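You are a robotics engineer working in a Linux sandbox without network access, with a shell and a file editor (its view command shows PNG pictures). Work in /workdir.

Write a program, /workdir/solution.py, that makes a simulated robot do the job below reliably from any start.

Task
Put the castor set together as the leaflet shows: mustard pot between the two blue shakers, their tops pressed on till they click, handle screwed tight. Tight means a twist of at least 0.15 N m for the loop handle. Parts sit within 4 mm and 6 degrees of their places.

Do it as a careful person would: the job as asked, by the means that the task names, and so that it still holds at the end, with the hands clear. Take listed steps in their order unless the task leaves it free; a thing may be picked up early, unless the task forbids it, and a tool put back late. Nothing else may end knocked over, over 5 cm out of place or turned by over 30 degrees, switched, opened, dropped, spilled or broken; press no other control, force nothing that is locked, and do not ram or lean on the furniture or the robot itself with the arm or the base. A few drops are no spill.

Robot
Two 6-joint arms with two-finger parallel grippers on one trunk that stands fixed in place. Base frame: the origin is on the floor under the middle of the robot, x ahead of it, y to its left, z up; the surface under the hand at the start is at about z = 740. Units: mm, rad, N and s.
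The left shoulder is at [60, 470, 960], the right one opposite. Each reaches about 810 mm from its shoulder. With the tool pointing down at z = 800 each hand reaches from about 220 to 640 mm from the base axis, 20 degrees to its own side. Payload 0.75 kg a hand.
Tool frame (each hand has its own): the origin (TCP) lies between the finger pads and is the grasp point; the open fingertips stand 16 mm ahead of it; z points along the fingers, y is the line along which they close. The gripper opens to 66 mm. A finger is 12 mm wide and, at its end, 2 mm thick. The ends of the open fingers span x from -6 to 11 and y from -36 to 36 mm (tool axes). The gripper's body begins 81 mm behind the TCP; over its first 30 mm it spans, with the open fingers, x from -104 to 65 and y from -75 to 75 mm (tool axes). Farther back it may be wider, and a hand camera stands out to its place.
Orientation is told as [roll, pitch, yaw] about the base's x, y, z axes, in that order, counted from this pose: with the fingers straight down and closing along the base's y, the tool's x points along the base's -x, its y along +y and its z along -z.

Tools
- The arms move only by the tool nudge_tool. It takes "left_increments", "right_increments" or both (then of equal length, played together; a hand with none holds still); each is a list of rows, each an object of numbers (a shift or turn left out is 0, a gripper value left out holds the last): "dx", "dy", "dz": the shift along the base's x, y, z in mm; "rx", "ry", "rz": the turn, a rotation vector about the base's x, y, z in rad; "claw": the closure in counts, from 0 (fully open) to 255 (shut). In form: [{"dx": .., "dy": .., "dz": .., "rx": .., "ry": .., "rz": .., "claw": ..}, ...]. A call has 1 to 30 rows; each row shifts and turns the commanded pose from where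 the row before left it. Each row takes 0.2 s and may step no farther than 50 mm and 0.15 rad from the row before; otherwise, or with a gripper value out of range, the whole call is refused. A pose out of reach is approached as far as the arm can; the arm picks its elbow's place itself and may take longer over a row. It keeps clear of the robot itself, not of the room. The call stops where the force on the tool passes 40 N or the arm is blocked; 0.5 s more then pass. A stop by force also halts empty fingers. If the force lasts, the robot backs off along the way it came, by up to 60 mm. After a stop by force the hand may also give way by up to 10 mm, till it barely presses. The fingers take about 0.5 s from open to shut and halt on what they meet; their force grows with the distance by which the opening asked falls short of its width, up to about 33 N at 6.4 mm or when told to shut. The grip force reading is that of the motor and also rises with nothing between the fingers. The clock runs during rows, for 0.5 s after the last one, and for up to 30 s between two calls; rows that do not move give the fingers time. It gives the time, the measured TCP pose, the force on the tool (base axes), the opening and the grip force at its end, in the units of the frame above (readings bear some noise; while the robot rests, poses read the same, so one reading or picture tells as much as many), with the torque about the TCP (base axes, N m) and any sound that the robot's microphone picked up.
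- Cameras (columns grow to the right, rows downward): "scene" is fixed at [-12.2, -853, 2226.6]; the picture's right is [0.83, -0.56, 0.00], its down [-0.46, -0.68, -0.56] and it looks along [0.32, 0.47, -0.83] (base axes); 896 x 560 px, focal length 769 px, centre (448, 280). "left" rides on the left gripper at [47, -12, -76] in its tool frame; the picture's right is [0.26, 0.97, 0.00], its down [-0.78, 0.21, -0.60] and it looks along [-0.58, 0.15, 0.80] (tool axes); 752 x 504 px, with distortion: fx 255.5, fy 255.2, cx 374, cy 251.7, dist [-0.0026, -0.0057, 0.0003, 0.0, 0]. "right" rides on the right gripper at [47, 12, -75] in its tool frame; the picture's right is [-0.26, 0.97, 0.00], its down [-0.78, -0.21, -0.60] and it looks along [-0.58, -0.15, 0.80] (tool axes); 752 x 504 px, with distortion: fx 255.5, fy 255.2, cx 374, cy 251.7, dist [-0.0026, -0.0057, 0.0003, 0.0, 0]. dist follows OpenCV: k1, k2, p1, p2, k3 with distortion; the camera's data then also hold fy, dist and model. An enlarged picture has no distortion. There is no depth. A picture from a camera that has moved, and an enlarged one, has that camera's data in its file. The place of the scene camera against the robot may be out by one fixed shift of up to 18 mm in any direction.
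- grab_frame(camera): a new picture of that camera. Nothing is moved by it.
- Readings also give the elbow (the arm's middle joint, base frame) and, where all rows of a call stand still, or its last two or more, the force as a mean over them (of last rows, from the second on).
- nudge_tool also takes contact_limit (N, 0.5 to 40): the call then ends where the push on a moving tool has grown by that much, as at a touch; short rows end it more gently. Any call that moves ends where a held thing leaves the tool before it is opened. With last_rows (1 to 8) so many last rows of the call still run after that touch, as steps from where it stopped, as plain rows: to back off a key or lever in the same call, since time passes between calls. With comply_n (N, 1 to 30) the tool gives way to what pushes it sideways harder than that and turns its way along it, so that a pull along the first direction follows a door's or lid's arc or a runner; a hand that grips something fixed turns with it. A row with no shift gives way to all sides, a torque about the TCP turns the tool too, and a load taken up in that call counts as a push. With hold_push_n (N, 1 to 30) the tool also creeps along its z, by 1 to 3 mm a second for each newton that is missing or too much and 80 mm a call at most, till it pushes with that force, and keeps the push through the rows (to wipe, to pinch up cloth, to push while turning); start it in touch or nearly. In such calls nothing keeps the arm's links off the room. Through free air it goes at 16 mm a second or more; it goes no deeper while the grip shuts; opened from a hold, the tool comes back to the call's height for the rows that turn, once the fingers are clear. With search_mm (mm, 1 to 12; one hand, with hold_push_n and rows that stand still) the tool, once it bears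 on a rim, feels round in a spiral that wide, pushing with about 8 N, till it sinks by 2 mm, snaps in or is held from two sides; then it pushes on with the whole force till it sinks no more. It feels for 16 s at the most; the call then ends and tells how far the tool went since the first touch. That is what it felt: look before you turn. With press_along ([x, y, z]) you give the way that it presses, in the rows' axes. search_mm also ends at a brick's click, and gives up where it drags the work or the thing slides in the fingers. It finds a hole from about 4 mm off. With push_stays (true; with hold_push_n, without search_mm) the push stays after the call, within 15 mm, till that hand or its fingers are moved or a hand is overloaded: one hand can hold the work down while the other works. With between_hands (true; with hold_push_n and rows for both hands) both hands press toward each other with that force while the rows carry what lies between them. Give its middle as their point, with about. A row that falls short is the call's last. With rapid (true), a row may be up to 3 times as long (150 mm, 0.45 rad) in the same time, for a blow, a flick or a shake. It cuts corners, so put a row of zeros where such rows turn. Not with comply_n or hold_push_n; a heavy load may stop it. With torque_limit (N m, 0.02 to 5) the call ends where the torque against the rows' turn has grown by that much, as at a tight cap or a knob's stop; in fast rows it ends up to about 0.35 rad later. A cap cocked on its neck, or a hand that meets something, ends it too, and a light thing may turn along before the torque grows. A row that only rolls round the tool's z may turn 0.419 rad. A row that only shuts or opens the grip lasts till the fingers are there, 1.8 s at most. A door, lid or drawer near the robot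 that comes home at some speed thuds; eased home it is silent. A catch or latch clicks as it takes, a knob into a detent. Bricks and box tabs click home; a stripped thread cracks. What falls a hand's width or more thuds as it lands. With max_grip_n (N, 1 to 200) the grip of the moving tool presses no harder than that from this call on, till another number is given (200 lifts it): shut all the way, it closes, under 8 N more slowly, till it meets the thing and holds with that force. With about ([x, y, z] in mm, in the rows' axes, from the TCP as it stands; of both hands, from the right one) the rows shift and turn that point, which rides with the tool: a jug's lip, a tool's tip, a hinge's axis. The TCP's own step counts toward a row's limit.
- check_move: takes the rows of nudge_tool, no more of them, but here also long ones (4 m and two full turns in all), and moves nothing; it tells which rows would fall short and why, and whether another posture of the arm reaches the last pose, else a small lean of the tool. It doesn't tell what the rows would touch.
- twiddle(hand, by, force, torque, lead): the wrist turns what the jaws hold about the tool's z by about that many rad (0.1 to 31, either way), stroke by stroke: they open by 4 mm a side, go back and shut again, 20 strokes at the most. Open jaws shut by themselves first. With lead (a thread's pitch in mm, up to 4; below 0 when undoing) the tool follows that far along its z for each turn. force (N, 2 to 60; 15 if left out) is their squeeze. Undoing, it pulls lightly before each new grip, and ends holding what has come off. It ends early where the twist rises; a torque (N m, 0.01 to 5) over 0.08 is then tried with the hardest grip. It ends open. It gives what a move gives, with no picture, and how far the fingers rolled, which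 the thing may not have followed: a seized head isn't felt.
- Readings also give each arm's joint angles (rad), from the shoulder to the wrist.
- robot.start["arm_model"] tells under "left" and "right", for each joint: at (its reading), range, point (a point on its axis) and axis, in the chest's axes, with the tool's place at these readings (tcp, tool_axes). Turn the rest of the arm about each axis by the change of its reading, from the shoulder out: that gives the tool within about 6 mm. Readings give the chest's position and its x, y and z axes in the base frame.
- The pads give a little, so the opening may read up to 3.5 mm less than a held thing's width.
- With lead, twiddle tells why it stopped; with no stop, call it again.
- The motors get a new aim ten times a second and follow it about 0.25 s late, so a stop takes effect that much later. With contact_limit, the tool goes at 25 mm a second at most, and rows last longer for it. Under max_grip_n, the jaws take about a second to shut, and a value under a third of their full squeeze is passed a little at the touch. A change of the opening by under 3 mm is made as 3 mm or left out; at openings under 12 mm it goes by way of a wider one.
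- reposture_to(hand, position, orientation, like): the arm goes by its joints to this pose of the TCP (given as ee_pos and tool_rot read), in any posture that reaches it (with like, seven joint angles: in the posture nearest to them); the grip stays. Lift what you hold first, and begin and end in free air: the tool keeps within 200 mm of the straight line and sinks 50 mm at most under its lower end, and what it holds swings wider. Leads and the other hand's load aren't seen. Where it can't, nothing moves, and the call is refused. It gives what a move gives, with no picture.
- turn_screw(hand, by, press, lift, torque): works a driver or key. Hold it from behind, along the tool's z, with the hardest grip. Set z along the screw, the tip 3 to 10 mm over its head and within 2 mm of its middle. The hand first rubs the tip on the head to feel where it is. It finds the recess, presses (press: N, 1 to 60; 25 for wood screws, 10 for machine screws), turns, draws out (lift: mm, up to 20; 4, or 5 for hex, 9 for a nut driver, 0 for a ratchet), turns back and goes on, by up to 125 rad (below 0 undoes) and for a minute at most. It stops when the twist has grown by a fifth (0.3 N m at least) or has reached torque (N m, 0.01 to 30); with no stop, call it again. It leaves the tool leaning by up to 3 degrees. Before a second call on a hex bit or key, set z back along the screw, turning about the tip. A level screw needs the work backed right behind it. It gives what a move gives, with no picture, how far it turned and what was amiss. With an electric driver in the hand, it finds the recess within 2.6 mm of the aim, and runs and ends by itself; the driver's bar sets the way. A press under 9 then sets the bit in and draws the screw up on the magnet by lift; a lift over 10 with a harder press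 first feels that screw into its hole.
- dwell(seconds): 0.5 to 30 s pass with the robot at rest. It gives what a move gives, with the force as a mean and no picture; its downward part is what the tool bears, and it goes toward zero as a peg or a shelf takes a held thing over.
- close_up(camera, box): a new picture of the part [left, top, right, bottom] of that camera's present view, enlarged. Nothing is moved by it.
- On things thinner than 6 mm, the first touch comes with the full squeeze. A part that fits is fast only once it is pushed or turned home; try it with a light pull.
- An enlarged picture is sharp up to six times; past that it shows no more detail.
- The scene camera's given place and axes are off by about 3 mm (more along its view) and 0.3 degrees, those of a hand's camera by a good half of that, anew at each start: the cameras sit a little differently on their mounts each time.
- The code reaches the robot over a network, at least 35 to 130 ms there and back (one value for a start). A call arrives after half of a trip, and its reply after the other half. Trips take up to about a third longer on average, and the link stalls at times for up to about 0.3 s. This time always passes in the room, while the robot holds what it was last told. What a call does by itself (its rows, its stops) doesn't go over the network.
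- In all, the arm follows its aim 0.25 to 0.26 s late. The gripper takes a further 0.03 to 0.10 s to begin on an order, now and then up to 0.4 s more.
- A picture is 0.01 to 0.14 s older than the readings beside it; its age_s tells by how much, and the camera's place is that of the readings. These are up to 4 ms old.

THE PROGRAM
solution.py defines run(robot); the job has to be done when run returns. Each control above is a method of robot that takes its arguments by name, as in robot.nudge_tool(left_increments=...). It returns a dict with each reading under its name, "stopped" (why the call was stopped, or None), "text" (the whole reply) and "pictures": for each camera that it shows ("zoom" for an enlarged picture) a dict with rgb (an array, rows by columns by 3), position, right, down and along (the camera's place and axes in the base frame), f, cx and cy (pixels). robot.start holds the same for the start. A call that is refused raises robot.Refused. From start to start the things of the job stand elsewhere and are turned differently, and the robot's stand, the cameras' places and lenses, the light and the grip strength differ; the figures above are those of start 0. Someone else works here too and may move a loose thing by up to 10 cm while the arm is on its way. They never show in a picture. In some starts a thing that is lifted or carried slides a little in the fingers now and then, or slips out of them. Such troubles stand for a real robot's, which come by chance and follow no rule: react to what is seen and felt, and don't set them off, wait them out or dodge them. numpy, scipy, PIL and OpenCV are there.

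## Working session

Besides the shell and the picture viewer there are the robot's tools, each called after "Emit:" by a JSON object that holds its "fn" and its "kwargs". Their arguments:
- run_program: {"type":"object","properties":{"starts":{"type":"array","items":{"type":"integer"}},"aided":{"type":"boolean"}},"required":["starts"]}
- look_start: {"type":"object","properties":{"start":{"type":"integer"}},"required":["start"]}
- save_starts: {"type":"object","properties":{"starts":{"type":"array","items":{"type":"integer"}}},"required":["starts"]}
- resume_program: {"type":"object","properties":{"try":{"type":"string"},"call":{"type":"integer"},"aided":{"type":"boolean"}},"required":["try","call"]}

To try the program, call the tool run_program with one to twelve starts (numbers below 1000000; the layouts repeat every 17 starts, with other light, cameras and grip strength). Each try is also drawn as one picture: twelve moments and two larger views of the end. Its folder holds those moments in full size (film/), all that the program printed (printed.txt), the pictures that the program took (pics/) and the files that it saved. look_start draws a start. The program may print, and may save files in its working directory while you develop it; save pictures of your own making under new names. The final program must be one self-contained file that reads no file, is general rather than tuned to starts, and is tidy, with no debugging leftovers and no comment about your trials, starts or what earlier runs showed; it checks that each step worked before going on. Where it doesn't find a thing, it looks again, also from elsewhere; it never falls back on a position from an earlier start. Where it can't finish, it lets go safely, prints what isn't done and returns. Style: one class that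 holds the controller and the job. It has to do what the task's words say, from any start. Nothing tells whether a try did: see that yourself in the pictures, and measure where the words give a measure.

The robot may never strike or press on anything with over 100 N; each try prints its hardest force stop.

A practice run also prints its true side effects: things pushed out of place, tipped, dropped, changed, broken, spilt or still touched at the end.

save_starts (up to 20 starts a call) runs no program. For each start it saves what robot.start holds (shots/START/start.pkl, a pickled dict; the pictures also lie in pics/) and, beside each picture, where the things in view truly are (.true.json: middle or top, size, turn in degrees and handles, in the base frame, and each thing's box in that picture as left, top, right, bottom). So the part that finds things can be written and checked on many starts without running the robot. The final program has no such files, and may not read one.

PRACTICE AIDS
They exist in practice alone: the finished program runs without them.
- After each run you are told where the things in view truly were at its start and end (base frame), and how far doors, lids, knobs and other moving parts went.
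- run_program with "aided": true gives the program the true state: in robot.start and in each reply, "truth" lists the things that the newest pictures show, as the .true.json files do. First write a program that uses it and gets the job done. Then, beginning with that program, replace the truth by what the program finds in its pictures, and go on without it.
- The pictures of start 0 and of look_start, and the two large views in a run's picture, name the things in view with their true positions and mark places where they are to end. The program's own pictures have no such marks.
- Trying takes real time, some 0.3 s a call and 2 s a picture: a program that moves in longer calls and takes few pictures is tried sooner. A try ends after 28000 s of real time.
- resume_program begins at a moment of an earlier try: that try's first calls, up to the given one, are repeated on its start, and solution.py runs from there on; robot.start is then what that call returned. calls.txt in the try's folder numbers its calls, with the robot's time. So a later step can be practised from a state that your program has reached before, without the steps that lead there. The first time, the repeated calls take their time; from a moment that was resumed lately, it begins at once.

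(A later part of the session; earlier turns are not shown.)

```bash
cd /workdir && cat src/70_handle.py src/80_job.py
```

```text
    # ------------------------------------------------------------ handling parts

    def grip(self, plan):
        """Looks at a part once more and shuts the fingers on it."""
        arm, part = plan.arm, plan.part
        back = 26 - carry(inverse(plan.grasp), part.solid.hull)[:, 2].min()
        self.set_jaws(arm, plan.gap)
        self.travel(arm, part.pose @ plan.grasp @ shift(-back * Z))
        views, seen = self.glance(hull_of(part), [part]), copy(part)
        if part.seat:
            refit(seen, views, self.things(part), [1.2, 1.2, 1, 0, 0, 0.08])
        else:
            measure(seen, views, self.things(part), self.ground, 1.0)
        self.log("before grasp", part.kind, seen.score, int(seen.evidence), step_between(part.pose, seen.pose)[:3], np.degrees(step_between(part.pose, seen.pose)[3:]), [view.n for view in views])
        if seen.score < LEAST_SCORE or length(middle_of(seen) - middle_of(part)) > 7:
            part.lost = True
            raise RuntimeError(f"the {part.kind} is no longer where it was")
        part.pose = seen.pose
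        pose = part.pose @ plan.grasp
        gap = clearance(self.room, carry(pose, hand_points(plan.width + 6)[:2 * len(FINGER_POINTS)])).min()
        pose = pose @ shift(-max(2.5 - gap, 0) * Z)
        self.settle(arm, pose @ shift(-(back - 5) * Z), tolerance=1.5, tries=3)
        self.slide(arm, pose @ shift(-4 * Z))
        self.settle(arm, pose, tolerance=0.8)
        self.set_jaws(arm, 0)
        arm.plan, plan.start = plan, tool_pose(arm)
        grip = inverse(plan.start) @ part.pose
        arm.grip = shift(-place_of(grip, place_of(plan.grasp, PAD))[1] * Y) @ grip
        if not max(plan.width - 7, 2.5) < arm.opening < plan.width + 5:
            raise RuntimeError(f"the fingers did not get the {part.kind}")

    def take(self, plan):
        self.grip(plan)
        plan.arm.held = plan.part
        self.slide(plan.arm, shift(plan.rise * Z) @ tool_pose(plan.arm))

    def line_up(self, host, guest, views, spread):
        """Measures the part on which another is to sit, and lines each picture up on it."""
        others, seen = self.things(host, guest) + [guest], copy(host)
        refit(seen, views, others, spread * np.array([1, 1, 0.3, 0, 0, host.solid.turns[2]]))
        self.log("host", host.kind, seen.score, step_between(host.pose, seen.pose)[:3])
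        if seen.score < LEAST_SCORE:
            host.lost = True
            raise RuntimeError(f"the {host.kind} is no longer where it was")
        host.pose = seen.pose
        for view in views:
            axes = shift(middle_of(host) - place_of(view.pose)) @ view.pose
            seen = fit(copy(host), [view], others, [0.7, 0.7, 0, 0, 0, 0], (0.8, 0.5, 0.4), axes)
            self.log("  view", view.camera, view.n, seen.score, int(seen.evidence), step_between(host.pose, seen.pose)[:3])
            if seen.score > SURE_SCORE and seen.evidence > 40:
                view.pose = host.pose @ inverse(seen.pose) @ view.pose

    def measure_held(self, arm, views, spread):
        """Measures how the held part sits between the fingers."""
        part, tool = arm.held, tool_pose(arm)
        refit(part, views, self.things(), spread * np.array([1, 0.5, 1.2, 0.015, 0.03, 0.01]), tool @ shift(PAD))
        self.log("held", part.kind, part.score, int(part.evidence), step_between(arm.grip, inverse(tool) @ part.pose)[:3],
                 np.degrees(step_between(arm.grip, inverse(tool) @ part.pose)[3:]), [view.n for view in views])
        if part.score < LEAST_SCORE:
            raise RuntimeError(f"the {part.kind} is not in the fingers as it should be")
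        arm.grip = inverse(tool) @ part.pose

    def tool_for(self, plan, place, height):
        """The tool's pose, near the planned one, at which the held part is at a height over a place."""
        pose = plan.put @ plan.arm.grip
        pose = turn(arc(pose[:3, 2], place[:3, 2])) @ pose
        pose = shift(place_of(place) + height * Z - place_of(pose)) @ pose @ inverse(plan.arm.grip)
        if joint_margin(plan.arm, pose) < -0.04:
            raise RuntimeError(f"the {plan.part.kind} sits too far askew in the fingers")
        return pose

    def lower(self, plan, place, height, force=3.0):
        """Lowers the held part to a height over a place or till it bears; tells how high it then is."""
        arm = plan.arm
        self.slide(arm, self.tool_for(plan, place, height), stride=5, touching=True)
        for _ in range(4):
            now = arm.held.pose[2, 3] - place[2, 3]
            if now < height + 1.5:
                break
            self.push(arm, self.tool_for(plan, place, now), min(force, now - height), place_of(arm.grip))
            if arm.held.pose[2, 3] - place[2, 3] > now - 0.4:
                break
        self.log("lowered", height, step_between(place, arm.held.pose)[:3])
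        return arm.held.pose[2, 3] - place[2, 3]

    def let_go(self, arm):
        """Takes the push off, opens the fingers and draws them back till they are clear."""
        plan = arm.plan
        self.push(arm, tool_pose(arm), 0, PAD)
        arm.held = arm.plan = None
        self.set_jaws(arm, max(plan.gap - 4, arm.opening + 8))
        clear = tool_pose(arm) @ shift((carry(arm.grip, plan.part.solid.hull)[:, 2].min() - 26) * Z)
        for _ in range(3):
            if length(place_of(clear) - place_of(tool_pose(arm))) > 7:
                self.slide(arm, clear, stride=6)

    def set_down(self, plan):
        """Puts the held part on a free place."""
        arm, part = plan.arm, plan.part
        self.travel(arm, self.tool_for(plan, plan.place.pose, 25))
        self.measure_held(arm, self.glance(hull_of(part)), 1.5)
        self.slide(arm, self.tool_for(plan, plan.place.pose, 8))
        self.settle(arm, self.tool_for(plan, plan.place.pose, 4), place_of(arm.grip), 1.0, 4)
        self.lower(plan, plan.place.pose, -3, 2.0)
        self.let_go(arm)
        self.look_after(part)

    def look_after(self, part):
        """Measures a part that has just been left on the ground."""
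        part.lost = measure(part, self.glance(hull_of(part), [part]), self.things(part), self.ground).score < SURE_SCORE
        self.log("set down", part.score, middle_of(part), np.degrees(tilt_of(part.pose)), self.true(part))

    def set_in(self, plan):
        """Lines the held part up over its seat and lowers it into that, again if it lands on the rim."""
        arm, part, seat = plan.arm, plan.part, plan.place.seat
        host = seat.host

        def look(sides, spread):
            rim = carry(host.pose @ seat.pose, np.c_[circle(0, 0, seat.rim), [seat.entry] * 12])
            spots = np.r_[hull_of(part)[::3], rim, rim]
            views = self.look_around(spots, sides, self.glance(spots, [host]), [host], 0.3, tiled=False)
            self.line_up(host, part, views, spread)
            self.measure_held(arm, views, spread)

        self.travel(arm, self.tool_for(plan, host.pose @ seat.pose, plan.place.rise))
        look(0, 1.5)
        for attempt in range(4):
            self.slide(arm, self.tool_for(plan, host.pose @ seat.pose, seat.entry + 8))
            look(1.6 + attempt, 0.8)
            place = host.pose @ seat.pose
            self.settle(arm, self.tool_for(plan, place, seat.entry + 3), place_of(arm.grip), 0.5)
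            if self.lower(plan, place, seat.entry - 6) < seat.entry - 3:
                return self.lower(plan, place, -2)
            self.log("RIM", part.kind)
        raise RuntimeError(f"the {part.kind} does not go into its seat")

    def press_home(self, plan):
        """Presses the held top harder and harder till it clicks."""
        arm, top, place = plan.arm, plan.part, plan.place.seat.host.pose @ plan.place.seat.pose
        for force in (10, 15, 19, 23, 27, 31):
            if not top.clicked:
                self.push(arm, self.tool_for(plan, place, top.pose[2, 3] - place[2, 3]), force, place_of(arm.grip))
                self.log("press", force, step_between(place, top.pose)[:3], self.reply[arm.hand + "_contact_force"], top.clicked)
        if not top.clicked:
            raise RuntimeError("the top does not click")

    def check_seat(self, part, host):
        """Looks whether a part that has just been let go sits in its seat."""
        for sides in (0, 2.5):
            views = self.look_around(hull_of(part), sides, self.glance(hull_of(part), [part]), [part], 0.3, tiled=False)
            self.line_up(host, part, views, 0.8)
            seen = refit(copy(part), views, self.things(part), 0.8 * np.r_[1, 1, 1, part.solid.turns])
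            self.log("check", part.kind, seen.score, step_between(part.pose, seen.pose)[:3], np.degrees(tilt_of(seen.pose)), [view.n for view in views])
            if seen.score > LEAST_SCORE:
                part.pose = seen.pose
                if self.note_seat(part):
                    return
        part.lost = True
        raise RuntimeError(f"the {part.kind} does not sit in its seat")

    def twist(self, plan):
        """Rolls the wrist till the stroke ends, or the torque rises and pries the fingers apart."""
        arm, count = plan.arm, int(plan.sweep / 0.2) + 1
        openings, torques, roll = [arm.opening], [0.0], np.eye(6)[5] * plan.sweep / count
        while len(torques) <= count and not self.tight:
            self.command(arm, [arm.aim + roll / 2, arm.aim + roll])
            self.turned += roll[5]
            openings.append(arm.opening)
            torques.append(-np.dot(self.reply[arm.hand + "_ft_torque"], tool_pose(arm)[:3, 2]))
            pried = arm.opening - min(openings)
            self.tight = (pried > 1.5 and torques[-1] > 0.45) or (pried > 4 and torques[-1] > 0.3) or min(torques[-2:]) > 0.5
        self.log("twist", self.turned, *[f"{t:.2f}/{w}" for t, w in zip(torques, openings)])
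        across = heading(tool_pose(arm)[:3, 1])
        plan.part.pose = shift(place_of(plan.part.pose)) @ spin(Z, across + np.pi / 2)

    # ------------------------------------------------------------ the job

    def seats_for(self, kind):
        """The free seats for a kind of part, as the leaflet has them."""
        host_kind, height, entry, rim = SEATS[kind]
        hosts = [part for part in self.parts
                 if part.kind == host_kind and not part.lost and (part.seat or part is self.stand)]
        taken = [part.seat for part in self.parts if part.seat]
        rings = [None]
        if host_kind == "frame":
            filled = {part.seat.ring: part.kind for part in self.parts if part.seat and part.seat.ring is not None}
            rings = {ring for first in range(5) for ring in range(5)
                     if RING_ORDER[(ring - first) % 5] == kind and ring not in filled
                     and all(RING_ORDER[(other - first) % 5] == filled[other] for other in filled)}
        return [Record(host=host, ring=ring, entry=entry, rim=rim,
                       pose=shift(height * Z) if ring is None else RING_PLACES[ring] @ shift(height * Z))
                for host in hosts for ring in rings
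                if host_kind in ("stand", "frame") or not any(seat.host is host for seat in taken)]

    def note_seat(self, part):
        """Tells the seat in which a part is, if any, and then sets its pose upright at that height."""
        part.seat = None
        for seat in self.seats_for(part.kind):
            place = seat.host.pose @ seat.pose
            offset, lean = place_of(part.pose) - place_of(place), arc(part.pose[:3, 2], place[:3, 2])
            self.log("  seat", offset, np.degrees(length(lean))) if length(offset) < 20 else None
            if length(offset[:2]) < 3.5 and abs(offset[2]) < 3.6 and length(lean) < 0.09 and (part.clicked or part.kind != "top"):
                part.seat, part.pose = seat, shift(-offset[2] * Z) @ turn(lean, middle_of(part)) @ part.pose
        return part.seat

    def stages_for(self, part):
        """Free and level places on the table and the board where a part can wait for another grip."""
        x, y = np.mgrid[250:560:15, -520:521:15].reshape(2, -1)
        spots, stages = np.c_[x, y, 0.0 * x], []
        disc = np.concatenate([np.c_[circle(0, 0, radius, 16), [0] * 16] for radius in (10, 25, 40, 55)])
        disc = disc * max(1, part.solid.radius / 50)
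        heights = ground_height(self.ground, spots[:, None] + disc[:32])
        spots[:, 2] = heights.max(1)
        gaps = clearance(self.loose_things(part), spots[:, None] + disc + 12 * Z).min(1)
        spots = spots[(np.ptp(heights, axis=1) < 1) & (gaps > 12) & (np.abs(y - self.room[0].pose[1, 3]) < 480)]
        spots = spots[np.argsort(np.abs(spots[:, 1]) + 1.5 * np.abs(spots[:, 0] - 300))]
        while len(spots):
            stages.append(new_place(shift(spots[0]), cost=2.5))
            if part.kind in RESTING_TILTS:
                lying = spin(Y, RESTING_TILTS[part.kind]) @ spin(Z, np.pi / 2) @ shift(-part.solid.middle)
                lying = shift(spots[0]) @ spin(Z, AZIMUTHS[::4]) @ lying
                stages += [new_place(pose, cost=4.0) for pose in lay_down(part.solid, lying, self.ground)]
            spots = spots[length(spots - spots[0]) > 100]
        return stages

    def loose_things(self, *left_out):
        return [thing for thing in self.things(*left_out) if thing.solid is not BOARD and thing.solid is not FURNITURE]

    def plans_for(self, part, goals, stages=(), ignored=()):
        """A list of the best move for a part, which is empty if there is none."""
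        supports = [thing for thing in self.room if thing.solid is not LEAFLET]
        plan = plan_move(self.arms.values(), part, goals, list(stages), self.loose_things(part, *ignored), supports)
        return [plan] if plan else []

    def plan(self, kind):
        """The next move for the handiest waiting part of a kind, or for a part that is in its way."""
        goals = [new_place(seat.host.pose @ seat.pose, seat.entry + 25, seat=seat) for seat in self.seats_for(kind)]
        waiting, plans = [part for part in self.parts if part.kind == kind and not part.seat], []
        for staged, part in product((False, True), waiting):
            if not any(plan.cost < 2.5 for plan in plans):
                plans += self.plans_for(part, goals, self.stages_for(part) if staged else [])
        for part in waiting:
            near = sorted((other for other in self.parts[1:] if not other.seat and other is not part),
                          key=lambda other: length(middle_of(other) - middle_of(part)))
            for count, other in enumerate(near[:6], 1):
                if not plans and self.plans_for(part, goals, self.stages_for(part), near[:count]):
                    plans = self.plans_for(other, [stage for stage in self.stages_for(other)
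                                                   if length(place_of(stage.pose) - middle_of(other)) > 120])
        plan = cheapest(plans, f"no hand can bring the {kind} to its seat")
        self.log("PLAN", plan.part.kind, plan.arm.hand, plan.moves, plan.cost, "pitch", round(np.degrees(plan.pitch)), plan.height, place_of(plan.place.pose), round(np.degrees(tilt_of(plan.place.pose))))
        return plan

    def overhang(self, points):
        """How far the stand, with its middle at some points, is from resting safely on the board or the table."""
        inside = ([420, 130] - np.abs(carry(inverse(self.room[0].pose), points)[..., :2])).min(-1)
        return np.maximum(np.minimum(47 - inside, inside + 90), 0)

    def steady_stand(self):
        """Slides the stand away from the board's edge, over which its load would tip it."""
        stand = self.stand
        x, y = np.mgrid[-100:101:4, -100:101:4].reshape(2, -1)
        steps = np.c_[x, y, 0.0 * x]
        steps = steps[np.argsort(length(steps) + 4 * self.overhang(place_of(stand.pose) + steps))]
        rim = carry(stand.pose, np.c_[circle(0, 0, 85, 90), [10] * 90])
        step = next(step for step in steps
                    if clearance(self.loose_things(stand), rim + step * [[[0.5]], [[1]]]).min() > 6 or not step.any())
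        plan = cheapest(self.plans_for(stand, [new_place(shift(step) @ stand.pose)]), "no hand can slide the stand")
        self.log("PLAN stand", step, plan.arm.hand, plan.cost, np.degrees(plan.pitch))
        self.grip(plan)
        plan.arm.held, goal = stand, shift(step) @ tool_pose(plan.arm)
        self.slide(plan.arm, goal, stride=4, touching=True)
        self.slide(plan.arm, shift((place_of(goal) - place_of(tool_pose(plan.arm))) * [1, 1, 0]) @ goal, 4, True)
        self.let_go(plan.arm)
        self.look_after(stand)

    def move(self, plan):
        """Brings a part to a free place or into its seat."""
        plan.part.failed.append(plan)
        self.take(plan)
        if plan.place.seat:
            self.set_in(plan)
            if plan.part.kind == "top":
                self.press_home(plan)
            self.let_go(plan.arm)
            self.check_seat(plan.part, plan.place.seat.host)
        else:
            self.set_down(plan)
        plan.part.failed.pop()

    def screw(self):
        """Turns the handle half a turn at a time till it is tight."""
        while not self.tight:
            if self.turned > 36:
                raise RuntimeError("the handle does not get tight")
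            plan = plan_stroke(self.arms.values(), self.handle, self.things(self.handle))
            self.log("PLAN stroke", plan.arm.hand, plan.cost, np.degrees(tilt_of(plan.grasp @ TOOL_DOWN)), plan.sweep)
            self.grip(plan)
            self.twist(plan)
            self.let_go(plan.arm)

    def recover(self):
        """Empties the hands after a step that failed, and draws them back."""
        self.call("dwell", seconds=2)
        for arm in self.arms.values():
            plan, part = arm.plan, arm.held
            if part and arm.opening < 2.5:
                part.lost = True
            elif part and part is not self.stand and not self.is_entered(plan):
                self.slide(arm, shift(20 * Z) @ tool_pose(arm))
                self.travel(arm, shift(plan.rise * Z) @ plan.start)
                self.slide(arm, shift(Z) @ plan.start, stride=5, touching=True)
            if plan:
                self.let_go(arm)
                plan.part.lost = True
            elif not arm.parked:
                self.slide(arm, tool_pose(arm) @ shift(-40 * Z))
        for arm in self.arms.values():
            self.park(arm)

    def is_entered(self, plan):
        """Whether the held part is far enough in its seat to stay there."""
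        offset = place_of(plan.part.pose) - place_of(plan.place.pose)
        return plan.place.seat and length(offset[:2]) < 10 and offset[2] < plan.place.seat.entry - 3

    def waiting(self):
        return [part.kind for part in self.parts[1:] if not part.seat]

    def advance(self):
        """Does the next step of the leaflet."""
        if self.waiting()[:1] == ["frame"] and self.overhang(place_of(self.stand.pose)) > 7 and self.slides < 3:
            self.slides += 1
            self.steady_stand()
        elif self.waiting():
            self.move(self.plan(self.waiting()[0]))
        else:
            self.screw()

    def assemble(self):
        """Works through the leaflet, taking each trouble as it comes."""
        troubles, upset = 0, False
        while troubles < MOST_TROUBLES:
            try:
                if upset:
                    self.recover()
                    upset = False
                if self.ground is None:
                    self.survey()
                self.review()
                self.save()
                if self.tight and not self.waiting():
                    break
                self.advance()
            except (RuntimeError, self.robot.Refused) as trouble:
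                print("Trouble:", trouble)
                self.log("TROUBLE", trouble)
                troubles, upset = troubles + 1, True
        for _ in range(3):
            with suppress(RuntimeError, self.robot.Refused):
                self.recover()
                break
        undone = [f"the {kind} is not in its seat" for kind in self.waiting()] + ["the handle is not tight"] * (not self.tight)
        print("Not done: " + "; ".join(undone) if undone else "The castor set is put together.")
```

```bash
cd /workdir && cat src/dev_base.py exp.py lg; ls runs | tail -8; ls runs/033_start15 | head -30; ls -la --time-style=full-iso runs/033_start15/views | awk '{print $7,$9}' | sed -n '4p;50p;100p;200p;300p;$p'; ls runs/033_start15/views | wc -l; ls -la --time-style=full-iso runs/033_start8/views | awk '{print $7,$9}' | sed -n '4p;50p;100p;200p;300p;500p;1000p;$p'; ls runs/033_start8/views | wc -l
```

```text
import pickle, os, sys, time
np.set_printoptions(precision=1, suppress=True, linewidth=200)
SHORT={'castor stand':'stand','ring frame':'frame','red cruet':'cruet','glass stopper':'stopper','blue shaker':'shaker','yellow mustard pot':'pot','mustard lid':'lid','shaker top':'top','loop handle':'handle'}
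class Dev(CastorSet):
    ncall = 0; truth = ()
    def call(self, name, **a):
        self.ncall += 1; r = CastorSet.call(self, name, **a)
        if 'truth' in r: self.truth = r['truth']
        with open('calls.log', 'a') as f:
            h = 'left' if 'left_increments' in a or a.get('hand') == 'left' else 'right'
            o = {k: (len(v) if k.endswith('increments') else v) for k, v in a.items()}
            extra = [l for l in r.get('text', '').split('\n') if l and not l.startswith(('left_', 'right_', 'chest', 'time')) and 'joints allow' not in l and 'times; it' not in l]
            if name == 'dwell' and hasattr(self, 'last'): h = self.last
            self.last = h if name != 'close_up' else getattr(self, 'last', h)
            if name == 'close_up': print(self.ncall, 'pic', a['camera'], file=f)
            else: print(self.ncall, name[:5], *(f'{k.split("_inc")[0]}={v}' for k, v in o.items()), *([r['time'], place_of(tool_pose(self.arms[h])), 'F', r[h+'_contact_force'], 'T', r[h+'_ft_torque'], 'w', r[h+'_width'], r[h+'_finger_force']] if h+'_ee_pos' in r else []), r.get('stopped') or '', *extra, file=f)
        return r
    def picture(self, camera, box=None):
        v = CastorSet.picture(self, camera, box); v.n = self.ncall
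        os.makedirs('views', exist_ok=True)
        w = Record(**{k: x for k, x in vars(v).items() if k not in ('clear', 'ridges', 'gaps', 'open', 'features', 'dots', 'rgb')})
        w.jpg = cv2.imencode('.jpg', v.rgb[..., ::-1], [1, 97])[1]; w.parts = [(p.kind, p.pose) for p in self.parts]; w.truth = self.truth
        pickle.dump(w, open(f'views/{v.n:04d}.pkl', 'wb'))
        return v
    def save(self, name='', path=None):
        d = {k: v for k, v in vars(self).items() if k not in ('robot', 'reply')}
        class P(pickle.Pickler):
            def persistent_id(_, o): return next((k for k, v in ALL.items() if v is o), None)
        P(open(path or f'state_{self.ncall}.pkl', 'wb')).dump(d)
        if not path: self.log('CHECKPOINT', name, self.ncall, 'cpu', round(time.process_time()))
    @classmethod
    def load(cls, robot, path):
        class U(pickle.Unpickler):
            def persistent_load(_, k): return ALL[k]
        s = cls.__new__(cls); vars(s).update(U(open(path, 'rb')).load()); s.robot = robot; s.reply = getattr(robot, 'start', None)
        if robot: s.ncall0 = s.ncall
        return s
    def true(self, thing):
        T = [t for t in self.truth if SHORT.get(t['name']) == thing.kind]
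        if not T: return None
        t = min(T, key=lambda t: length(t['centre'] - middle_of(thing))); return np.r_[t['centre'], t['tilt']]
    def log(self, *a): print('   #', *(round(x, 2) if isinstance(x, float) else x for x in a), file=open('calls.log', 'a'))
ALL = dict(SOLIDS, BOARD=BOARD, LEAFLET=LEAFLET, FURNITURE=FURNITURE)
def layout(): return int(os.getcwd().split('start')[-1].split('_')[0]) % 17
def resumed(robot):
    """the state named in /workdir/resume.txt: lines 'layout run call'"""
    for line in open('/workdir/resume.txt'):
        s, run, call = line.split()
        if int(s) == layout(): found = run, call
    return Dev.load(robot, f'/workdir/runs/{found[0]}/state_{found[1]}.pkl')
def run(robot):
    Dev(robot).assemble()
#!/bin/bash
# lg RUN : main comments of calls.log; lg RUN A B : all lines from call A to call B; lg RUN s : summary
for f in $(ls /workdir/runs/$1*/calls.log); do
if [ -z "$2" ]; then grep -E "#|stop|lick|thud|crack" $f | grep -vE "#   view|settled|unchecked|# found|CHECKP" | cut -c4-${W:-200}
elif [ "$2" = s ]; then echo "== $f $(grep -E '^[0-9]+ nudge' $f | tail -1 | cut -d' ' -f1,4) $(grep CHECKP $f | tail -1| cut -d' ' -f8-)"; awk '/^[0-9]/{n=$1} /TROUBLE|RIM|doubt|thud|crack|stopped/{print n, $0}' $f | cut -c1-${W:-170} | head -${H:-14}; tail -1 $(dirname $f)/printed.txt
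else awk -v a=$2 -v b=$3 '/^[0-9]/{n=$1} n>=a&&n<=b' $f | grep -v " pic " | cut -c1-${W:-260}; fi
done
027_start15
028_start15
029_start15
030_start15
031_start15
032_start15
033_start15
033_start8
calls.log
calls.txt
film
film.png
pics
printed.txt
solution.py
state_137.pkl
state_177.pkl
state_215.pkl
state_255.pkl
state_300.pkl
state_338.pkl
state_377.pkl
state_412.pkl
state_483.pkl
state_528.pkl
state_568.pkl
state_605.pkl
state_635.pkl
state_670.pkl
state_897.pkl
state_98.pkl
views
10:26:29.779498191 0007.pkl
10:31:58.990244401 0083.pkl
10:43:31.120528761 0214.pkl
11:09:55.298580512 0532.pkl
11:41:36.886910143 0897.pkl
259
10:26:25.578537946 0007.pkl
10:31:09.514832053 0079.pkl
10:41:50.672473825 0203.pkl
11:09:29.401915970 0543.pkl
11:44:11.851496792 0958.pkl
11:59:05.613555939 1230.pkl
12:34:33.325645683 1909.pkl
12:59:16.061295812 2418.pkl
1370
```

```bash
cd /workdir && cat src/50_search.py src/45_fit.py
```

```text
# ---------------------------------------------------------------- searching pictures for shapes

TEMPLATE_SIZE = 48
ANY_EDGE = 8
LEAST_SCORE, SURE_SCORE = 0.22, 0.3
TINTS = {"cruet": (176, 130), "shaker": (114, 120), "pot": (20, 140)}  # hue and least saturation


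def templates_of(solid):
    """For each of the SIDES, evenly spread points of the edges seen from there, with their runs."""
    if not hasattr(solid, "templates"):
        solid.templates = []
        for side in SIDES:
            eye = solid.middle + 1000 * side
            view = Record(pose=shift(eye) @ turn(arc(Z + 1e-4, -side)), f=1.0, centre=np.array([5, 5]),
                          size=np.array([11, 11]), blockers=[], clear=None)
            edges = visible_edges(view, Record(solid=solid, pose=np.eye(4)), most=600)
            order = np.argsort(heading(project(view, edges.points)[0] - 5))
            total = np.cumsum((edges.lengths * np.where(edges.outer, 1, 0.4) * ~edges.dotted)[order])
            picks = order[np.searchsorted(total, total[-1] * (np.arange(TEMPLATE_SIZE) * 0.618 % 1))]
            pairs = np.stack([edges.points[picks], edges.points[picks] + unit(edges.runs[picks])], 1)
            solid.templates.append(np.pad(pairs, ((0, 0), (0, 0), (0, 1)), constant_values=1))
        solid.templates = np.array(solid.templates, "f4")
    return solid.templates


def tinted(view, kind):
    """The mask of the pixels that have the colour of a kind of bottle."""
    hue, saturation, _ = cv2.split(cv2.cvtColor(cv2.blur(view.rgb, (3, 3)), cv2.COLOR_RGB2HSV))
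    own_hue, least_saturation = TINTS[kind]
    mask = (np.abs((hue.astype(int) - own_hue + 90) % 180 - 90) < 10) & (saturation > least_saturation)
    return cv2.morphologyEx(mask.astype(np.uint8), cv2.MORPH_OPEN, np.ones((3, 3)))


def unexplained(view, known):
    """The mask of the pixels that show neither the robot nor known things; of flat ones the edges count."""
    mask = view.clear.copy()
    for thing in known:
        if thing.solid is LEAFLET or thing.solid.radius < 75:
            pixels, depth = project(view, carry(thing.pose, thing.solid.edges[:, 0]))
            if (depth > 20).any():
                cv2.fillPoly(mask, [cv2.convexHull(pixels[depth > 20].astype(np.int32))], 0)
        if thing.solid is not FURNITURE:
            edges = visible_edges(view, thing, most=1500)
            ends = carry(thing.pose, edges.points[:, None] + edges.runs[:, None] * [[-0.5], [0.5]])
            cv2.polylines(mask, list(project(view, ends)[0].astype(np.int32)), False, 0, 6)
    return mask


def prepare_search(view, telling, possible=1):
    """Maps, at half size, the distance to the nearest possible edge of each slant in telling pixels."""
    cosine, sine = cv2.split(view.ridges)
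    strong = ((cv2.magnitude(cosine, sine) > 0.5) & (telling * possible > 0)).astype(np.uint8)
    labels, sizes = cv2.connectedComponentsWithStats(strong)[1:3]
    rows, columns = np.nonzero(strong)
    long = sizes[labels[rows, columns], cv2.CC_STAT_AREA] > 14
    rows, columns = rows[long], columns[long]
    slants = np.arctan2(sine[rows, columns], cosine[rows, columns])
    view.gaps = np.ones((9,) + telling[::2, ::2].shape, np.uint8)
    for number, layer in enumerate(view.gaps):
        own = (np.abs(wrap(slants - np.pi * number / 4)) < 0.62) | (number == ANY_EDGE)
        layer[rows[own] // 2, columns[own] // 2] = 0
        layer[:] = 2 * np.minimum(cv2.distanceTransform(layer, cv2.DIST_L2, 3), 127)
    view.gaps |= 255 * (1 - telling[::2, ::2])


def edge_gaps(view, pixels, depth, layers):
    """How far (mm) pixels are from an edge in some layers of a view's map, and where that is known."""
    columns, rows = np.moveaxis(pixels + 0.5, -1, 0).astype(np.int32)
    inside = (depth > 20) & (columns >= 0) & (columns < view.size[0]) & (rows >= 0) & (rows < view.size[1])
    gaps = view.gaps[layers, rows * inside >> 1, columns * inside >> 1]
    return gaps * depth / float(view.f), inside & (gaps < 255)


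def rate(solid, poses, views, tolerance, count=TEMPLATE_SIZE):
    """For many poses, the share of a solid's edges that the pictures show within a tolerance."""
    found, expected = np.zeros(len(poses)), np.zeros(len(poses))
    middles, transposed = place_of(poses, solid.middle), np.swapaxes(poses[:, :, :], 1, 2)[..., :3].astype("f4")
    for view in views:
        pixels, depth = project(view, middles)
        slack = (0.7 * solid.radius * view.f / np.maximum(depth, 20))[:, None]
        shown = np.flatnonzero((depth > -solid.radius) & ((pixels > -slack) & (pixels < view.size + slack)).all(1))
        towards = dot(transposed[shown, :3], (place_of(view.pose) - middles[shown])[:, None])
        template = templates_of(solid)[(towards @ SIDES.T).argmax(1), :count]
        pixels, depth = project(view, template.reshape(len(shown), 2 * count, 4) @ transposed[shown])
        slants = (heading(pixels[:, 1::2] - pixels[:, ::2]) * (8 / np.pi) + 12.5).astype(np.int32) & 7
        gaps, known = edge_gaps(view, pixels[:, ::2], depth[:, ::2], slants)
        found[shown] += (known * np.maximum(1 - np.square(gaps / tolerance), 0)).sum(1)
        expected[shown] += known.sum(1)
    return found / (expected + 0.5 * count)


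def best_apart(solid, poses, rates, count, distance):
    """The best-rated poses, leaving out those close to a better one."""
    order = np.argsort(-rates)[:3000]
    ends = carry(poses[order], np.outer([-1, 1], Z) * solid.radius * 0.7 + solid.middle).reshape(-1, 6)
    left, chosen = np.ones(len(order), bool), []
    while left.any() and len(chosen) < count:
        chosen.append(order[left.argmax()])
        left &= np.linalg.norm(ends - ends[left.argmax()], axis=1) > distance
    return poses[chosen]


def search(solid, poses, views, tolerance, freedom=(1, 1, 1, 1, 1, 1)):
    """Narrows many guessed poses down to a few that match the pictures, best first."""
    chance = np.random.default_rng(len(poses))
    rates = np.concatenate([rate(solid, some, views, tolerance, 24)
                            for some in np.array_split(poses, len(poses) // 4000 + 1)])
    for count, share in ((150, 0.8), (60, 0.6), (30, 0.45), (20, 0.3)):
        poses = np.repeat(best_apart(solid, poses, rates, count, tolerance * 1.5), 40, 0)
        steps = chance.normal(size=(len(poses), 6)) * freedom * 0.45 * share * tolerance
        steps[::40] = 0
        poses = poses @ shift(steps[:, :3]) @ turn(1.5 * steps[:, 3:] * solid.turns, solid.middle)
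        rates = rate(solid, poses, views, share * tolerance)
    return best_apart(solid, poses, rates, 8, tolerance * 2)


def find_flat(solid, views, low, high, height):
    """Finds a large thing that stands level within a range of x, y and heading."""
    x, y, yaw = np.random.default_rng(0).uniform(low, high, (12000, 3)).T
    guesses = shift(np.c_[x, y, 0 * x + height]) @ spin(Z, yaw)
    things = [fit(Record(solid=solid, pose=pose), views, [], [4, 4, 3, 0.006, 0.006, 0.01], (3, 2, 1.5, 1))
              for pose in search(solid, guesses, views, 12, (1, 1, 0.3, 0, 0, 1))[:3]]
    return max(things, key=lambda thing: thing.score)


def ground_height(ground, points):
    """The height under points of the ground, a map of heights 4 mm apart."""
    cells = np.clip(((points[..., :2] - TABLE_CORNER) / 4).round().astype(int), 0, np.array(ground.shape) - 1)
    return ground[cells[..., 0], cells[..., 1]]


def lay_down(solid, poses, ground):
    """Lowers poses till the solid rests on the ground."""
    points = carry(poses, solid.hull)
    return shift(np.outer((ground_height(ground, points) - points[..., 2]).max(1), Z)) @ poses


def ground_of(things):
    x, y = np.mgrid[0:800:4, 0:1600:4] + TABLE_CORNER[:, None, None]
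    points = np.dstack([x, y, 0 * x + 900])
    for _ in range(16):
        points[..., 2] -= clearance(things, points)
    return cv2.medianBlur(points[..., 2].astype("f4"), 5)


def showing(views, thing):
    """Those views that show some of a thing."""
    return [view for view in views if in_sight(view, hull_of(thing)).mean() > 0.15]


def measure(thing, views, others, ground, spread=1.5, method=refit):
    """Fits a loose part freely and as standing on the ground, and prefers the latter if it is as good."""
    views = showing(views, thing)
    method(thing, views, others, spread * np.r_[1, 1, 1, thing.solid.turns])
    low = hull_of(thing) - ground_height(ground, hull_of(thing))[:, None] * Z
    if tilt_of(thing.pose) < 8 / thing.solid.radius and low[:, 2].min() < 6:
        upright = copy(thing)
        upright.pose = lay_down(thing.solid, turn([arc(thing.pose[:3, 2], Z)], middle_of(thing)) @ thing.pose, ground)[0]
        if fit(upright, views, others, [2, 2, 0.7, 0, 0, thing.solid.turns[2]]).score > 0.9 * thing.score:
            vars(thing).update(vars(upright))
    return thing


def candidates(kind, views, known, spots, ground):
    """Parts of a kind that might be at some spots, fitted to pictures that are prepared for the search."""
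    solid, chance = SOLIDS[kind], np.random.default_rng(len(known))
    large, spots = solid.radius > 75, np.c_[spots[:, :2], ground_height(ground, spots)]
    if not large:
        gaps, seen = np.swapaxes([edge_gaps(view, *project(view, spots + 8 * Z), ANY_EDGE) for view in views], 0, 1)
        spots = spots[((gaps < (17 if kind in TINTS else 10)) * seen).sum(0) > 0.7 * seen.sum(0) + 0.5]
    count = min(len(spots) * (1 if large else 30), 30000)
    tilts = np.choose(chance.choice(4, count, p=[1, 0, 0, 0] if large else [0.15, 0.4, 0.05, 0.4]),
                      [0, np.pi / 2, np.pi, np.arccos(chance.uniform(-0.6, 1, count))])
    yaws, rolls = chance.uniform(0, 2 * np.pi, (2, count))
    rolls = np.where(np.abs(tilts - np.pi / 2) < 0.3, np.pi / 2 + 0.5 * np.sin(rolls), rolls)
    places = np.resize(chance.permutation(spots), (count, 3)) + chance.uniform(-2, 2, (count, 3))
    guesses = shift(places) @ spin(Z, yaws) @ spin(Y, tilts) @ spin(Z, rolls) @ shift(-solid.middle)
    guesses = lay_down(solid, guesses, ground)
    guesses = guesses[clearance(known, place_of(guesses, solid.middle)) > 1]
    if not len(guesses):
        return []
    tolerance = 8 if large else 5 if solid.radius > 30 else 3.5
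    poses = search(solid, guesses, views, tolerance, (1, 1, 0.3, 0.2, 0.2, 1) if large else 1)
    return [measure(Record(kind=kind, solid=solid, pose=pose), views, known, ground, method=fit)
            for pose in poses[:3 if large else 8]]


def fits_in(thing, known):
    """Whether a thing that is believed found rests on something and runs through nothing."""
    gaps = clearance(known, carry(thing.pose, thing.solid.edges[:, 0]))
    inside = min(clearance([thing], carry(other.pose, other.solid.edges[:, 0])).min() for other in known)
    return -3 < gaps.min() < 3.5 and np.median(gaps) > 3 and inside > -3


def find_parts(kinds, views, known, spots):
    """Looks for parts of some kinds around some spots; large and coloured parts come first."""
    missing, found = list(kinds), []
    for group in (["stand"], ["frame"], ["cruet"], ["shaker"], ["pot"], ["handle"], ["lid", "stopper", "top"]):
        while wanted := [kind for kind in group if kind in missing]:
            for view in views:
                if wanted[0] in TINTS:
                    prepare_search(view, view.clear, cv2.dilate(tinted(view, wanted[0]), np.ones((7, 7))))
                else:
                    prepare_search(view, unexplained(view, known + found))
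            ground = ground_of([thing for thing in known + found if thing.solid.radius > 75])
            options = [thing for kind in wanted for thing in candidates(kind, views, known + found, spots, ground)]
            count, best = len(found), max([thing.score for thing in options] + [0])
            for thing in sorted(options, key=lambda thing: -thing.score):
                if thing.kind in missing and thing.score > max(LEAST_SCORE, 0.7 * best) and fits_in(thing, known + found):
                    missing.remove(thing.kind)
                    found.append(measure(thing, views, known + found, ground))
            if len(found) == count:
                break
    return found

# ---------------------------------------------------------------- fitting shapes to pictures

def visible_edges(view, thing, others=(), most=300):
    """Points on those edges of a thing that a picture shows, in its own axes, with runs and normals."""
    solid = thing.solid
    rays = place_of(inverse(thing.pose), place_of(view.pose)) - solid.edges[:, 0]
    first, second = dot(solid.edges[:, 2], rays) > 0, dot(solid.edges[:, 3], rays) > 0
    chosen = np.flatnonzero((first != second) | ((solid.styles != SMOOTH) & first))
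    chosen = chosen[in_sight(view, carry(thing.pose, solid.edges[chosen, 0]))]
    thinning = max(len(chosen) / most, 1.0)
    chosen = chosen[np.arange(len(chosen)) * 0.618034 % 1 <= 1 / thinning]
    sight = solid.edges[chosen, :1] + unit(rays[chosen])[:, None] * SIGHT_STEPS[:, None]
    chosen = chosen[clearance([thing, *others], carry(thing.pose, sight), 0).min(1) > -0.45]
    normals = np.cross(solid.edges[chosen, 1], unit(rays[chosen]))
    return Record(points=solid.edges[chosen, 0], runs=solid.edges[chosen, 1], normals=unit(normals),
                  lengths=length(normals) * thinning, outer=(first != second)[chosen],
                  dotted=solid.styles[chosen] == DOTTED)


def in_sight(view, points):
    """Which points lie in the picture and are not hidden by the robot."""
    pixels, depth = project(view, points)
    x, y = np.moveaxis(pixels, -1, 0)
    seen = (depth > 20) & (x >= 0) & (y >= 0) & (x < view.size[0] - 1) & (y < view.size[1] - 1)
    doubtful = seen.copy()
    if view.clear is not None:
        doubtful[seen] = view.clear[y[seen].astype(int), x[seen].astype(int)] == 0
    rays = carry(inverse(view.pose), points[doubtful]).astype("f4").T
    free = np.ones(rays.shape[1], bool)
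    for planes in view.blockers if len(free) else ():
        heights = planes[:, 3]
        rates = planes[:, :3] @ rays / -heights[:, None]
        free &= rates[heights > 0].min(0, initial=1e9) < rates[heights < 0].max(0, initial=1.0)
    seen[doubtful] = free
    return seen


def clear_pixels(view):
    """The mask of the pixels that do not show the robot."""
    grid = np.dstack(np.meshgrid(*(np.linspace(1, size - 2, size // 5) for size in view.size)))
    far = carry(view.pose, 1500 * rays_of(view, grid))
    return cv2.resize(in_sight(view, far).astype(np.uint8), view.size)


def prepare_edges(view):
    """Marks the ridges of a picture's colour slope, each with twice its angle and its strength."""
    image = cv2.GaussianBlur(np.sqrt(view.rgb.astype("f4") + 8), (0, 0), 1.2)
    slope_x, slope_y = cv2.Sobel(image, -1, 1, 0), cv2.Sobel(image, -1, 0, 1)
    xx, yy, xy = (cv2.transform(a * b, np.ones((1, 3))) for a, b in
                  ((slope_x, slope_x), (slope_y, slope_y), (slope_x, slope_y)))
    power, angles = xx + yy, cv2.phase(xx - yy, 2 * xy)
    columns, rows = np.meshgrid(*(np.arange(size, dtype="f4") for size in view.size))
    right, down = 1.8 * np.cos(angles / 2), 1.8 * np.sin(angles / 2)
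    beside = np.maximum(*(cv2.remap(power, columns + way * right, rows + way * down, cv2.INTER_LINEAR)
                          for way in (1, -1)))
    floor = 20 * float(np.percentile(power[::4, ::4], 35)) + 0.1
    strength = (power > beside) * power / (power + floor)
    view.ridges = cv2.merge([np.cos(angles) * strength, np.sin(angles) * strength])
    return view


def dot_gaps(view):
    """Maps how many pixels each one is from the nearest small dark dot."""
    if not hasattr(view, "dots"):
        grey, blobs = np.log(cv2.cvtColor(view.rgb, cv2.COLOR_RGB2GRAY).astype("f4") + 20), 0
        for size in (1.3, 2.6):
            soft = cv2.GaussianBlur(grey, (0, 0), size)
            xx, yy, xy = (cv2.Sobel(soft, -1, *order) * size ** 2 / 4 for order in ((2, 0), (0, 2), (1, 1)))
            blobs = np.maximum(blobs, (xx + yy) / 2 - 1.5 * cv2.magnitude((xx - yy) / 2, xy))
        peaks = (blobs > 0.018) & (blobs == cv2.dilate(blobs, np.ones((5, 5))))
        view.dots = cv2.distanceTransform((~peaks).astype(np.uint8), cv2.DIST_L2, 5)
    return view.dots


def edge_response(view, pose, edges, offsets):
    """How clearly the picture shows an edge at offsets (mm) from each expected one, from 0 to 1."""
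    pixels, beside, ahead = project(view, carry(pose, edges.points + 0.1 * np.array(
        [0 * edges.runs, edges.normals, edges.runs])))[0].astype("f4")
    spots = pixels.T[..., None] + (beside - pixels).T[..., None] * (10 * offsets).astype("f4")
    cosine, sine = cv2.split(cv2.remap(view.ridges, *spots, cv2.INTER_LINEAR))
    angle = 2 * heading(ahead - pixels)[:, None] + np.pi
    strength = cv2.magnitude(cosine, sine)
    agreement = (cosine * np.cos(angle) + sine * np.sin(angle)) / (strength + 1e-6)
    response = strength * np.exp(6 * (agreement - 1))
    if edges.dotted.any():
        gaps = cv2.remap(dot_gaps(view), *spots, cv2.INTER_LINEAR, borderValue=99)
        gaps /= 10 * length(beside - pixels)[:, None]
        response[edges.dotted] = 1 / (1 + np.square(gaps[edges.dotted] / 1.3))
    return response


def best_step(slopes, weights, response, offsets, blur):
    """Tries many steps at random, to find about where the most edges agree."""
    chance = np.random.default_rng(0)
    pitch = offsets[1] - offsets[0]
    soft = cv2.GaussianBlur(cv2.dilate(response, np.ones((1, 2 * int(0.7 * blur / pitch) + 1))), (0, 1), 0.7 * blur / pitch)
    step, rows = np.zeros(6), np.arange(len(soft))[:, None]
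    for width in (1.0, 1.0, 0.5, 0.25):
        steps = np.r_[[step], step + width * chance.normal(size=(250, 6))]
        columns = ((slopes @ steps.T - offsets[0]) / pitch + 0.5).astype(int).clip(0, len(offsets) - 1)
        step = steps[np.argmax(weights @ soft[rows, columns] - 0.5 * dot(steps, steps))]
    return step


def fit(thing, views, others, spread, blurs=(1.2, 0.8, 0.5), axes=None):
    """Moves a thing till its edges lie on those in the pictures, and scores how well they do.

    The spread tells how far it may be from its pose now: three shifts and three turns, in the axes
    given (its own, at its middle, if none are). Each blur (mm) makes one round.
    """
    axes = thing.pose @ shift(thing.solid.middle) if axes is None else axes
    spread, start, moved = np.array(spread, float), thing.pose, np.zeros(6)
    thing.score, thing.evidence = 0.0, 0.0
    for number, blur in enumerate(blurs):
        reach = 3 * blur + (0 if number else 2.5 * max(spread[:3].max(), 0.5 * thing.solid.radius * spread[3:5].max()))
        offsets = np.linspace(-reach, reach, 2 * int(reach / 0.25) + 1)
        if number < 2:
            seen = [(view, visible_edges(view, thing, others, 250 if number else 100)) for view in views]
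            seen = [(view, edges) for view, edges in seen if len(edges.points) > 4]
        if not seen:
            return thing
        points, normals, lengths = (np.concatenate([getattr(edges, key) for _, edges in seen])
                                    for key in ("points", "normals", "lengths"))
        local = inverse(axes) @ thing.pose
        normals = normals @ local[:3, :3].T
        slopes = np.c_[normals, np.cross(carry(local, points), normals)] * spread
        response = np.concatenate([edge_response(view, thing.pose, edges, offsets) for view, edges in seen])
        weights = lengths / lengths.sum() * min(lengths.sum(), 150) / 1.5
        step = np.zeros(6) if number else best_step(slopes, weights, response, offsets, blur)
        for _ in range(5):
            gaps = (offsets - (slopes @ step)[:, None]).astype("f4")
            pull = response * np.exp(np.maximum(gaps * gaps * (-0.5 / blur ** 2), -12))
            near = np.square(np.square(pull + 1e-3))
            gap, support = dot(near, gaps) / near.sum(1), pull.max(1)
            weighted = slopes.T * weights * support / blur ** 2
            step = step + np.linalg.solve(weighted @ slopes + np.eye(6), weighted @ gap - moved - step)
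        moved = moved + step
        change = moved * spread
        thing.pose = axes @ shift(change[:3]) @ turn(change[3:]) @ inverse(axes) @ start
        thing.score, thing.evidence = weights @ support / weights.sum(), lengths.sum()
    return thing



def refit(thing, views, others, spread, axes=None):
    """Fits a thing near its pose, or up to four times as far off where that suits the pictures clearly better."""
    spread = np.array(spread, float)
    far = fit(fit(copy(thing), views, others, 4 * spread, (2.0, 1.2), axes), views, others, spread, axes=axes)
    if far.score > 1.12 * fit(thing, views, others, spread, axes=axes).score + 0.01:
        vars(thing).update(vars(far))
    return thing
```

```bash
cd /workdir && for r in $(ls runs | cut -d_ -f1 | uniq); do n=$(ls -d runs/${r}_* | wc -l); if [ $n -gt 2 ]; then echo "== $r ($n)"; for d in runs/${r}_*; do f=$(find $d -type f -printf '%TT %P\n' | sort | sed -n '1p;3p;$p' | cut -c1-8 | tr '\n' ' '); echo "$d $f calls=$(wc -l < $d/calls.txt) pics=$(ls $d/pics | grep -c png)"; done; fi; done 2>/dev/null | head -70; df -h /workdir | tail -1
```

```text
== 009 (9)
runs/009_start0 00:00:00 00:00:00 06:56:48  calls=92 pics=62
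runs/009_start1 00:00:00 00:00:00 06:56:45  calls=93 pics=60
runs/009_start2 00:00:00 00:00:00 06:57:16  calls=97 pics=62
runs/009_start3 00:00:00 00:00:00 06:57:18  calls=94 pics=63
runs/009_start4 00:00:00 00:00:00 06:57:45  calls=90 pics=59
runs/009_start5 00:00:00 00:00:00 06:57:58  calls=93 pics=60
runs/009_start6 00:00:00 00:00:00 06:58:14  calls=90 pics=60
runs/009_start7 00:00:00 00:00:00 06:58:26  calls=85 pics=56
runs/009_start8 00:00:00 00:00:00 06:58:46  calls=91 pics=59
== 010 (8)
runs/010_start10 00:00:00 00:00:00 06:59:17  calls=89 pics=59
runs/010_start11 00:00:00 00:00:00 06:59:27  calls=89 pics=57
runs/010_start12 00:00:00 00:00:00 06:59:48  calls=85 pics=56
runs/010_start13 00:00:00 00:00:00 07:00:02  calls=98 pics=65
runs/010_start14 00:00:00 00:00:00 07:00:16  calls=92 pics=61
runs/010_start15 00:00:00 00:00:00 07:00:36  calls=95 pics=64
runs/010_start16 00:00:00 00:00:00 07:00:48  calls=102 pics=64
runs/010_start9 00:00:00 00:00:00 06:58:57  calls=95 pics=65
/dev/vda        252G  4.9G   77G   7% /
```

```bash
cd /workdir && ./lg 033_start15 | grep -E "twist|stroke" | cut -c1-260; ./lg 033_start8 | grep -E "twist|stroke" | cut -c1-260; head -5 runs/033_start15/calls.txt | cut -c1-200
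```

```text
# PLAN stroke right 0.47 8.59 3.14
# twist 3.14 0.00/6.5 0.11/6.5 0.07/6.5 0.07/6.5 0.01/6.5 0.06/6.5 0.11/6.5 0.11/6.5 0.11/6.6 0.14/6.7 0.11/6.6 0.10/6.6 0.12/6.6 0.17/6.6 0.05/6.6 0.07/6.7 0.12/6.7
# PLAN stroke right 0.48 8.59 3.14
# twist 6.28 0.00/5.1 0.06/5.0 0.09/5.0 0.07/5.0 0.05/4.9 0.11/4.8 0.10/4.7 0.07/4.6 0.06/4.5 0.03/4.4 0.06/4.3 0.02/4.3 0.08/4.3 0.08/4.2 0.06/4.2 0.12/4.2 0.03/4.2
# PLAN stroke right 0.48 8.59 3.14
# twist 9.42 0.00/5.4 0.04/5.3 0.07/5.2 0.04/5.1 0.04/5.0 0.10/5.0 0.05/4.9 0.14/4.9 0.09/4.8 0.10/4.8 0.14/4.7 0.08/4.7 0.08/4.6 0.05/4.6 0.06/4.6 0.08/4.6 0.08/4.6
# PLAN stroke right 0.48 8.59 3.14
# twist 12.57 0.00/6.8 0.11/6.9 0.09/6.9 0.08/6.9 0.13/6.9 0.16/6.9 0.09/6.9 0.15/6.9 0.12/6.9 0.03/6.9 0.13/6.9 0.06/6.6 0.03/6.6 0.05/6.6 -0.01/6.6 0.04/6.6 0.09/6.6
# PLAN stroke right 0.48 8.59 3.14
# twist 15.71 0.00/6.8 0.05/6.8 0.03/6.8 0.05/6.8 0.10/6.8 0.09/6.8 0.13/6.8 0.09/6.8 0.09/6.7 0.12/6.7 0.08/6.7 0.08/6.7 0.08/6.7 -0.01/6.6 0.11/6.6 0.04/6.6 0.05/6.6
# PLAN stroke right 0.48 8.59 3.14
# twist 18.85 0.00/6.7 0.07/6.8 0.07/6.8 0.04/6.8 0.05/6.8 0.08/6.8 0.08/6.8 0.11/6.8 0.09/6.8 0.12/6.8 0.09/6.6 0.09/6.6 0.05/6.6 0.08/6.6 0.09/6.6 0.02/6.6 0.13/6.5
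# PLAN stroke right 0.49 8.59 3.14
# twist 19.44 0.00/6.8 0.22/6.9 0.33/7.1 0.50/8.5
# PLAN stroke left 1.05 17.19 2.58
# twist 2.58 0.00/5.5 -0.00/5.5 0.06/5.5 0.12/5.5 0.13/5.4 0.04/5.4 0.07/5.4 0.08/5.2 0.16/5.2 0.01/5.2 0.02/5.1 0.03/5.0 0.09/5.0 0.04/4.8
# PLAN stroke left 1.08 17.19 3.14
# twist 5.71 0.00/5.2 -0.01/5.2 0.06/5.2 0.06/5.1 0.14/5.2 0.03/5.1 0.08/5.1 0.10/5.1 0.13/5.1 0.06/5.1 0.17/5.1 0.11/5.1 0.15/5.0 0.08/5.0 0.10/4.6 0.03/4.6 0.13/4.6
# PLAN stroke left 1.11 20.05 3.14
# twist 8.85 0.00/5.8 0.05/5.8 0.06/5.7 0.07/5.5 0.09/5.5 0.05/5.5 0.10/5.4 0.13/5.2 0.07/5.4 0.03/5.4 0.23/5.4 0.15/5.2 0.06/5.0 0.08/5.0 0.12/4.8 0.08/4.6 -0.01/4.3
# PLAN stroke left 1.12 20.05 3.14
# twist 11.99 0.00/5.5 0.11/5.5 0.10/5.4 0.13/5.5 0.08/5.5 0.03/5.5 0.13/5.5 0.08/5.5 0.04/5.5 0.13/5.5 0.16/5.4 0.10/5.4 0.13/5.2 0.11/5.2 0.01/5.0 0.06/5.0 0.06/4.8
# PLAN stroke left 1.12 20.05 3.14
# twist 15.12 0.00/5.2 0.05/5.1 0.06/5.0 0.12/5.0 0.16/5.0 0.09/5.0 0.12/4.8 0.06/5.0 0.13/5.1 0.12/5.2 0.10/5.2 0.20/5.0 0.06/5.0 0.15/4.6 0.13/4.6 0.08/4.3 0.01/4.3
# PLAN stroke left 1.15 20.05 3.14
# twist 18.26 0.00/5.5 0.02/5.5 0.01/5.4 0.05/5.4 0.02/5.5 0.01/5.5 0.06/5.4 0.06/5.4 0.08/5.4 0.03/5.4 0.10/5.4 0.17/5.2 0.10/5.2 0.12/5.1 0.15/5.0 0.08/5.0 0.12/4.8
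# PLAN stroke left 1.15 20.05 3.14
# twist 20.03 0.00/5.5 -0.01/5.5 -0.03/5.4 0.07/5.4 0.01/5.4 0.13/5.4 0.18/5.4 0.33/5.5 0.52/6.5 0.56/9.0
1 5.2 s nudge_tool
2 7.8 s dwell
3 7.9 s grab_frame
4 10.7 s nudge_tool
5 13.3 s dwell
```

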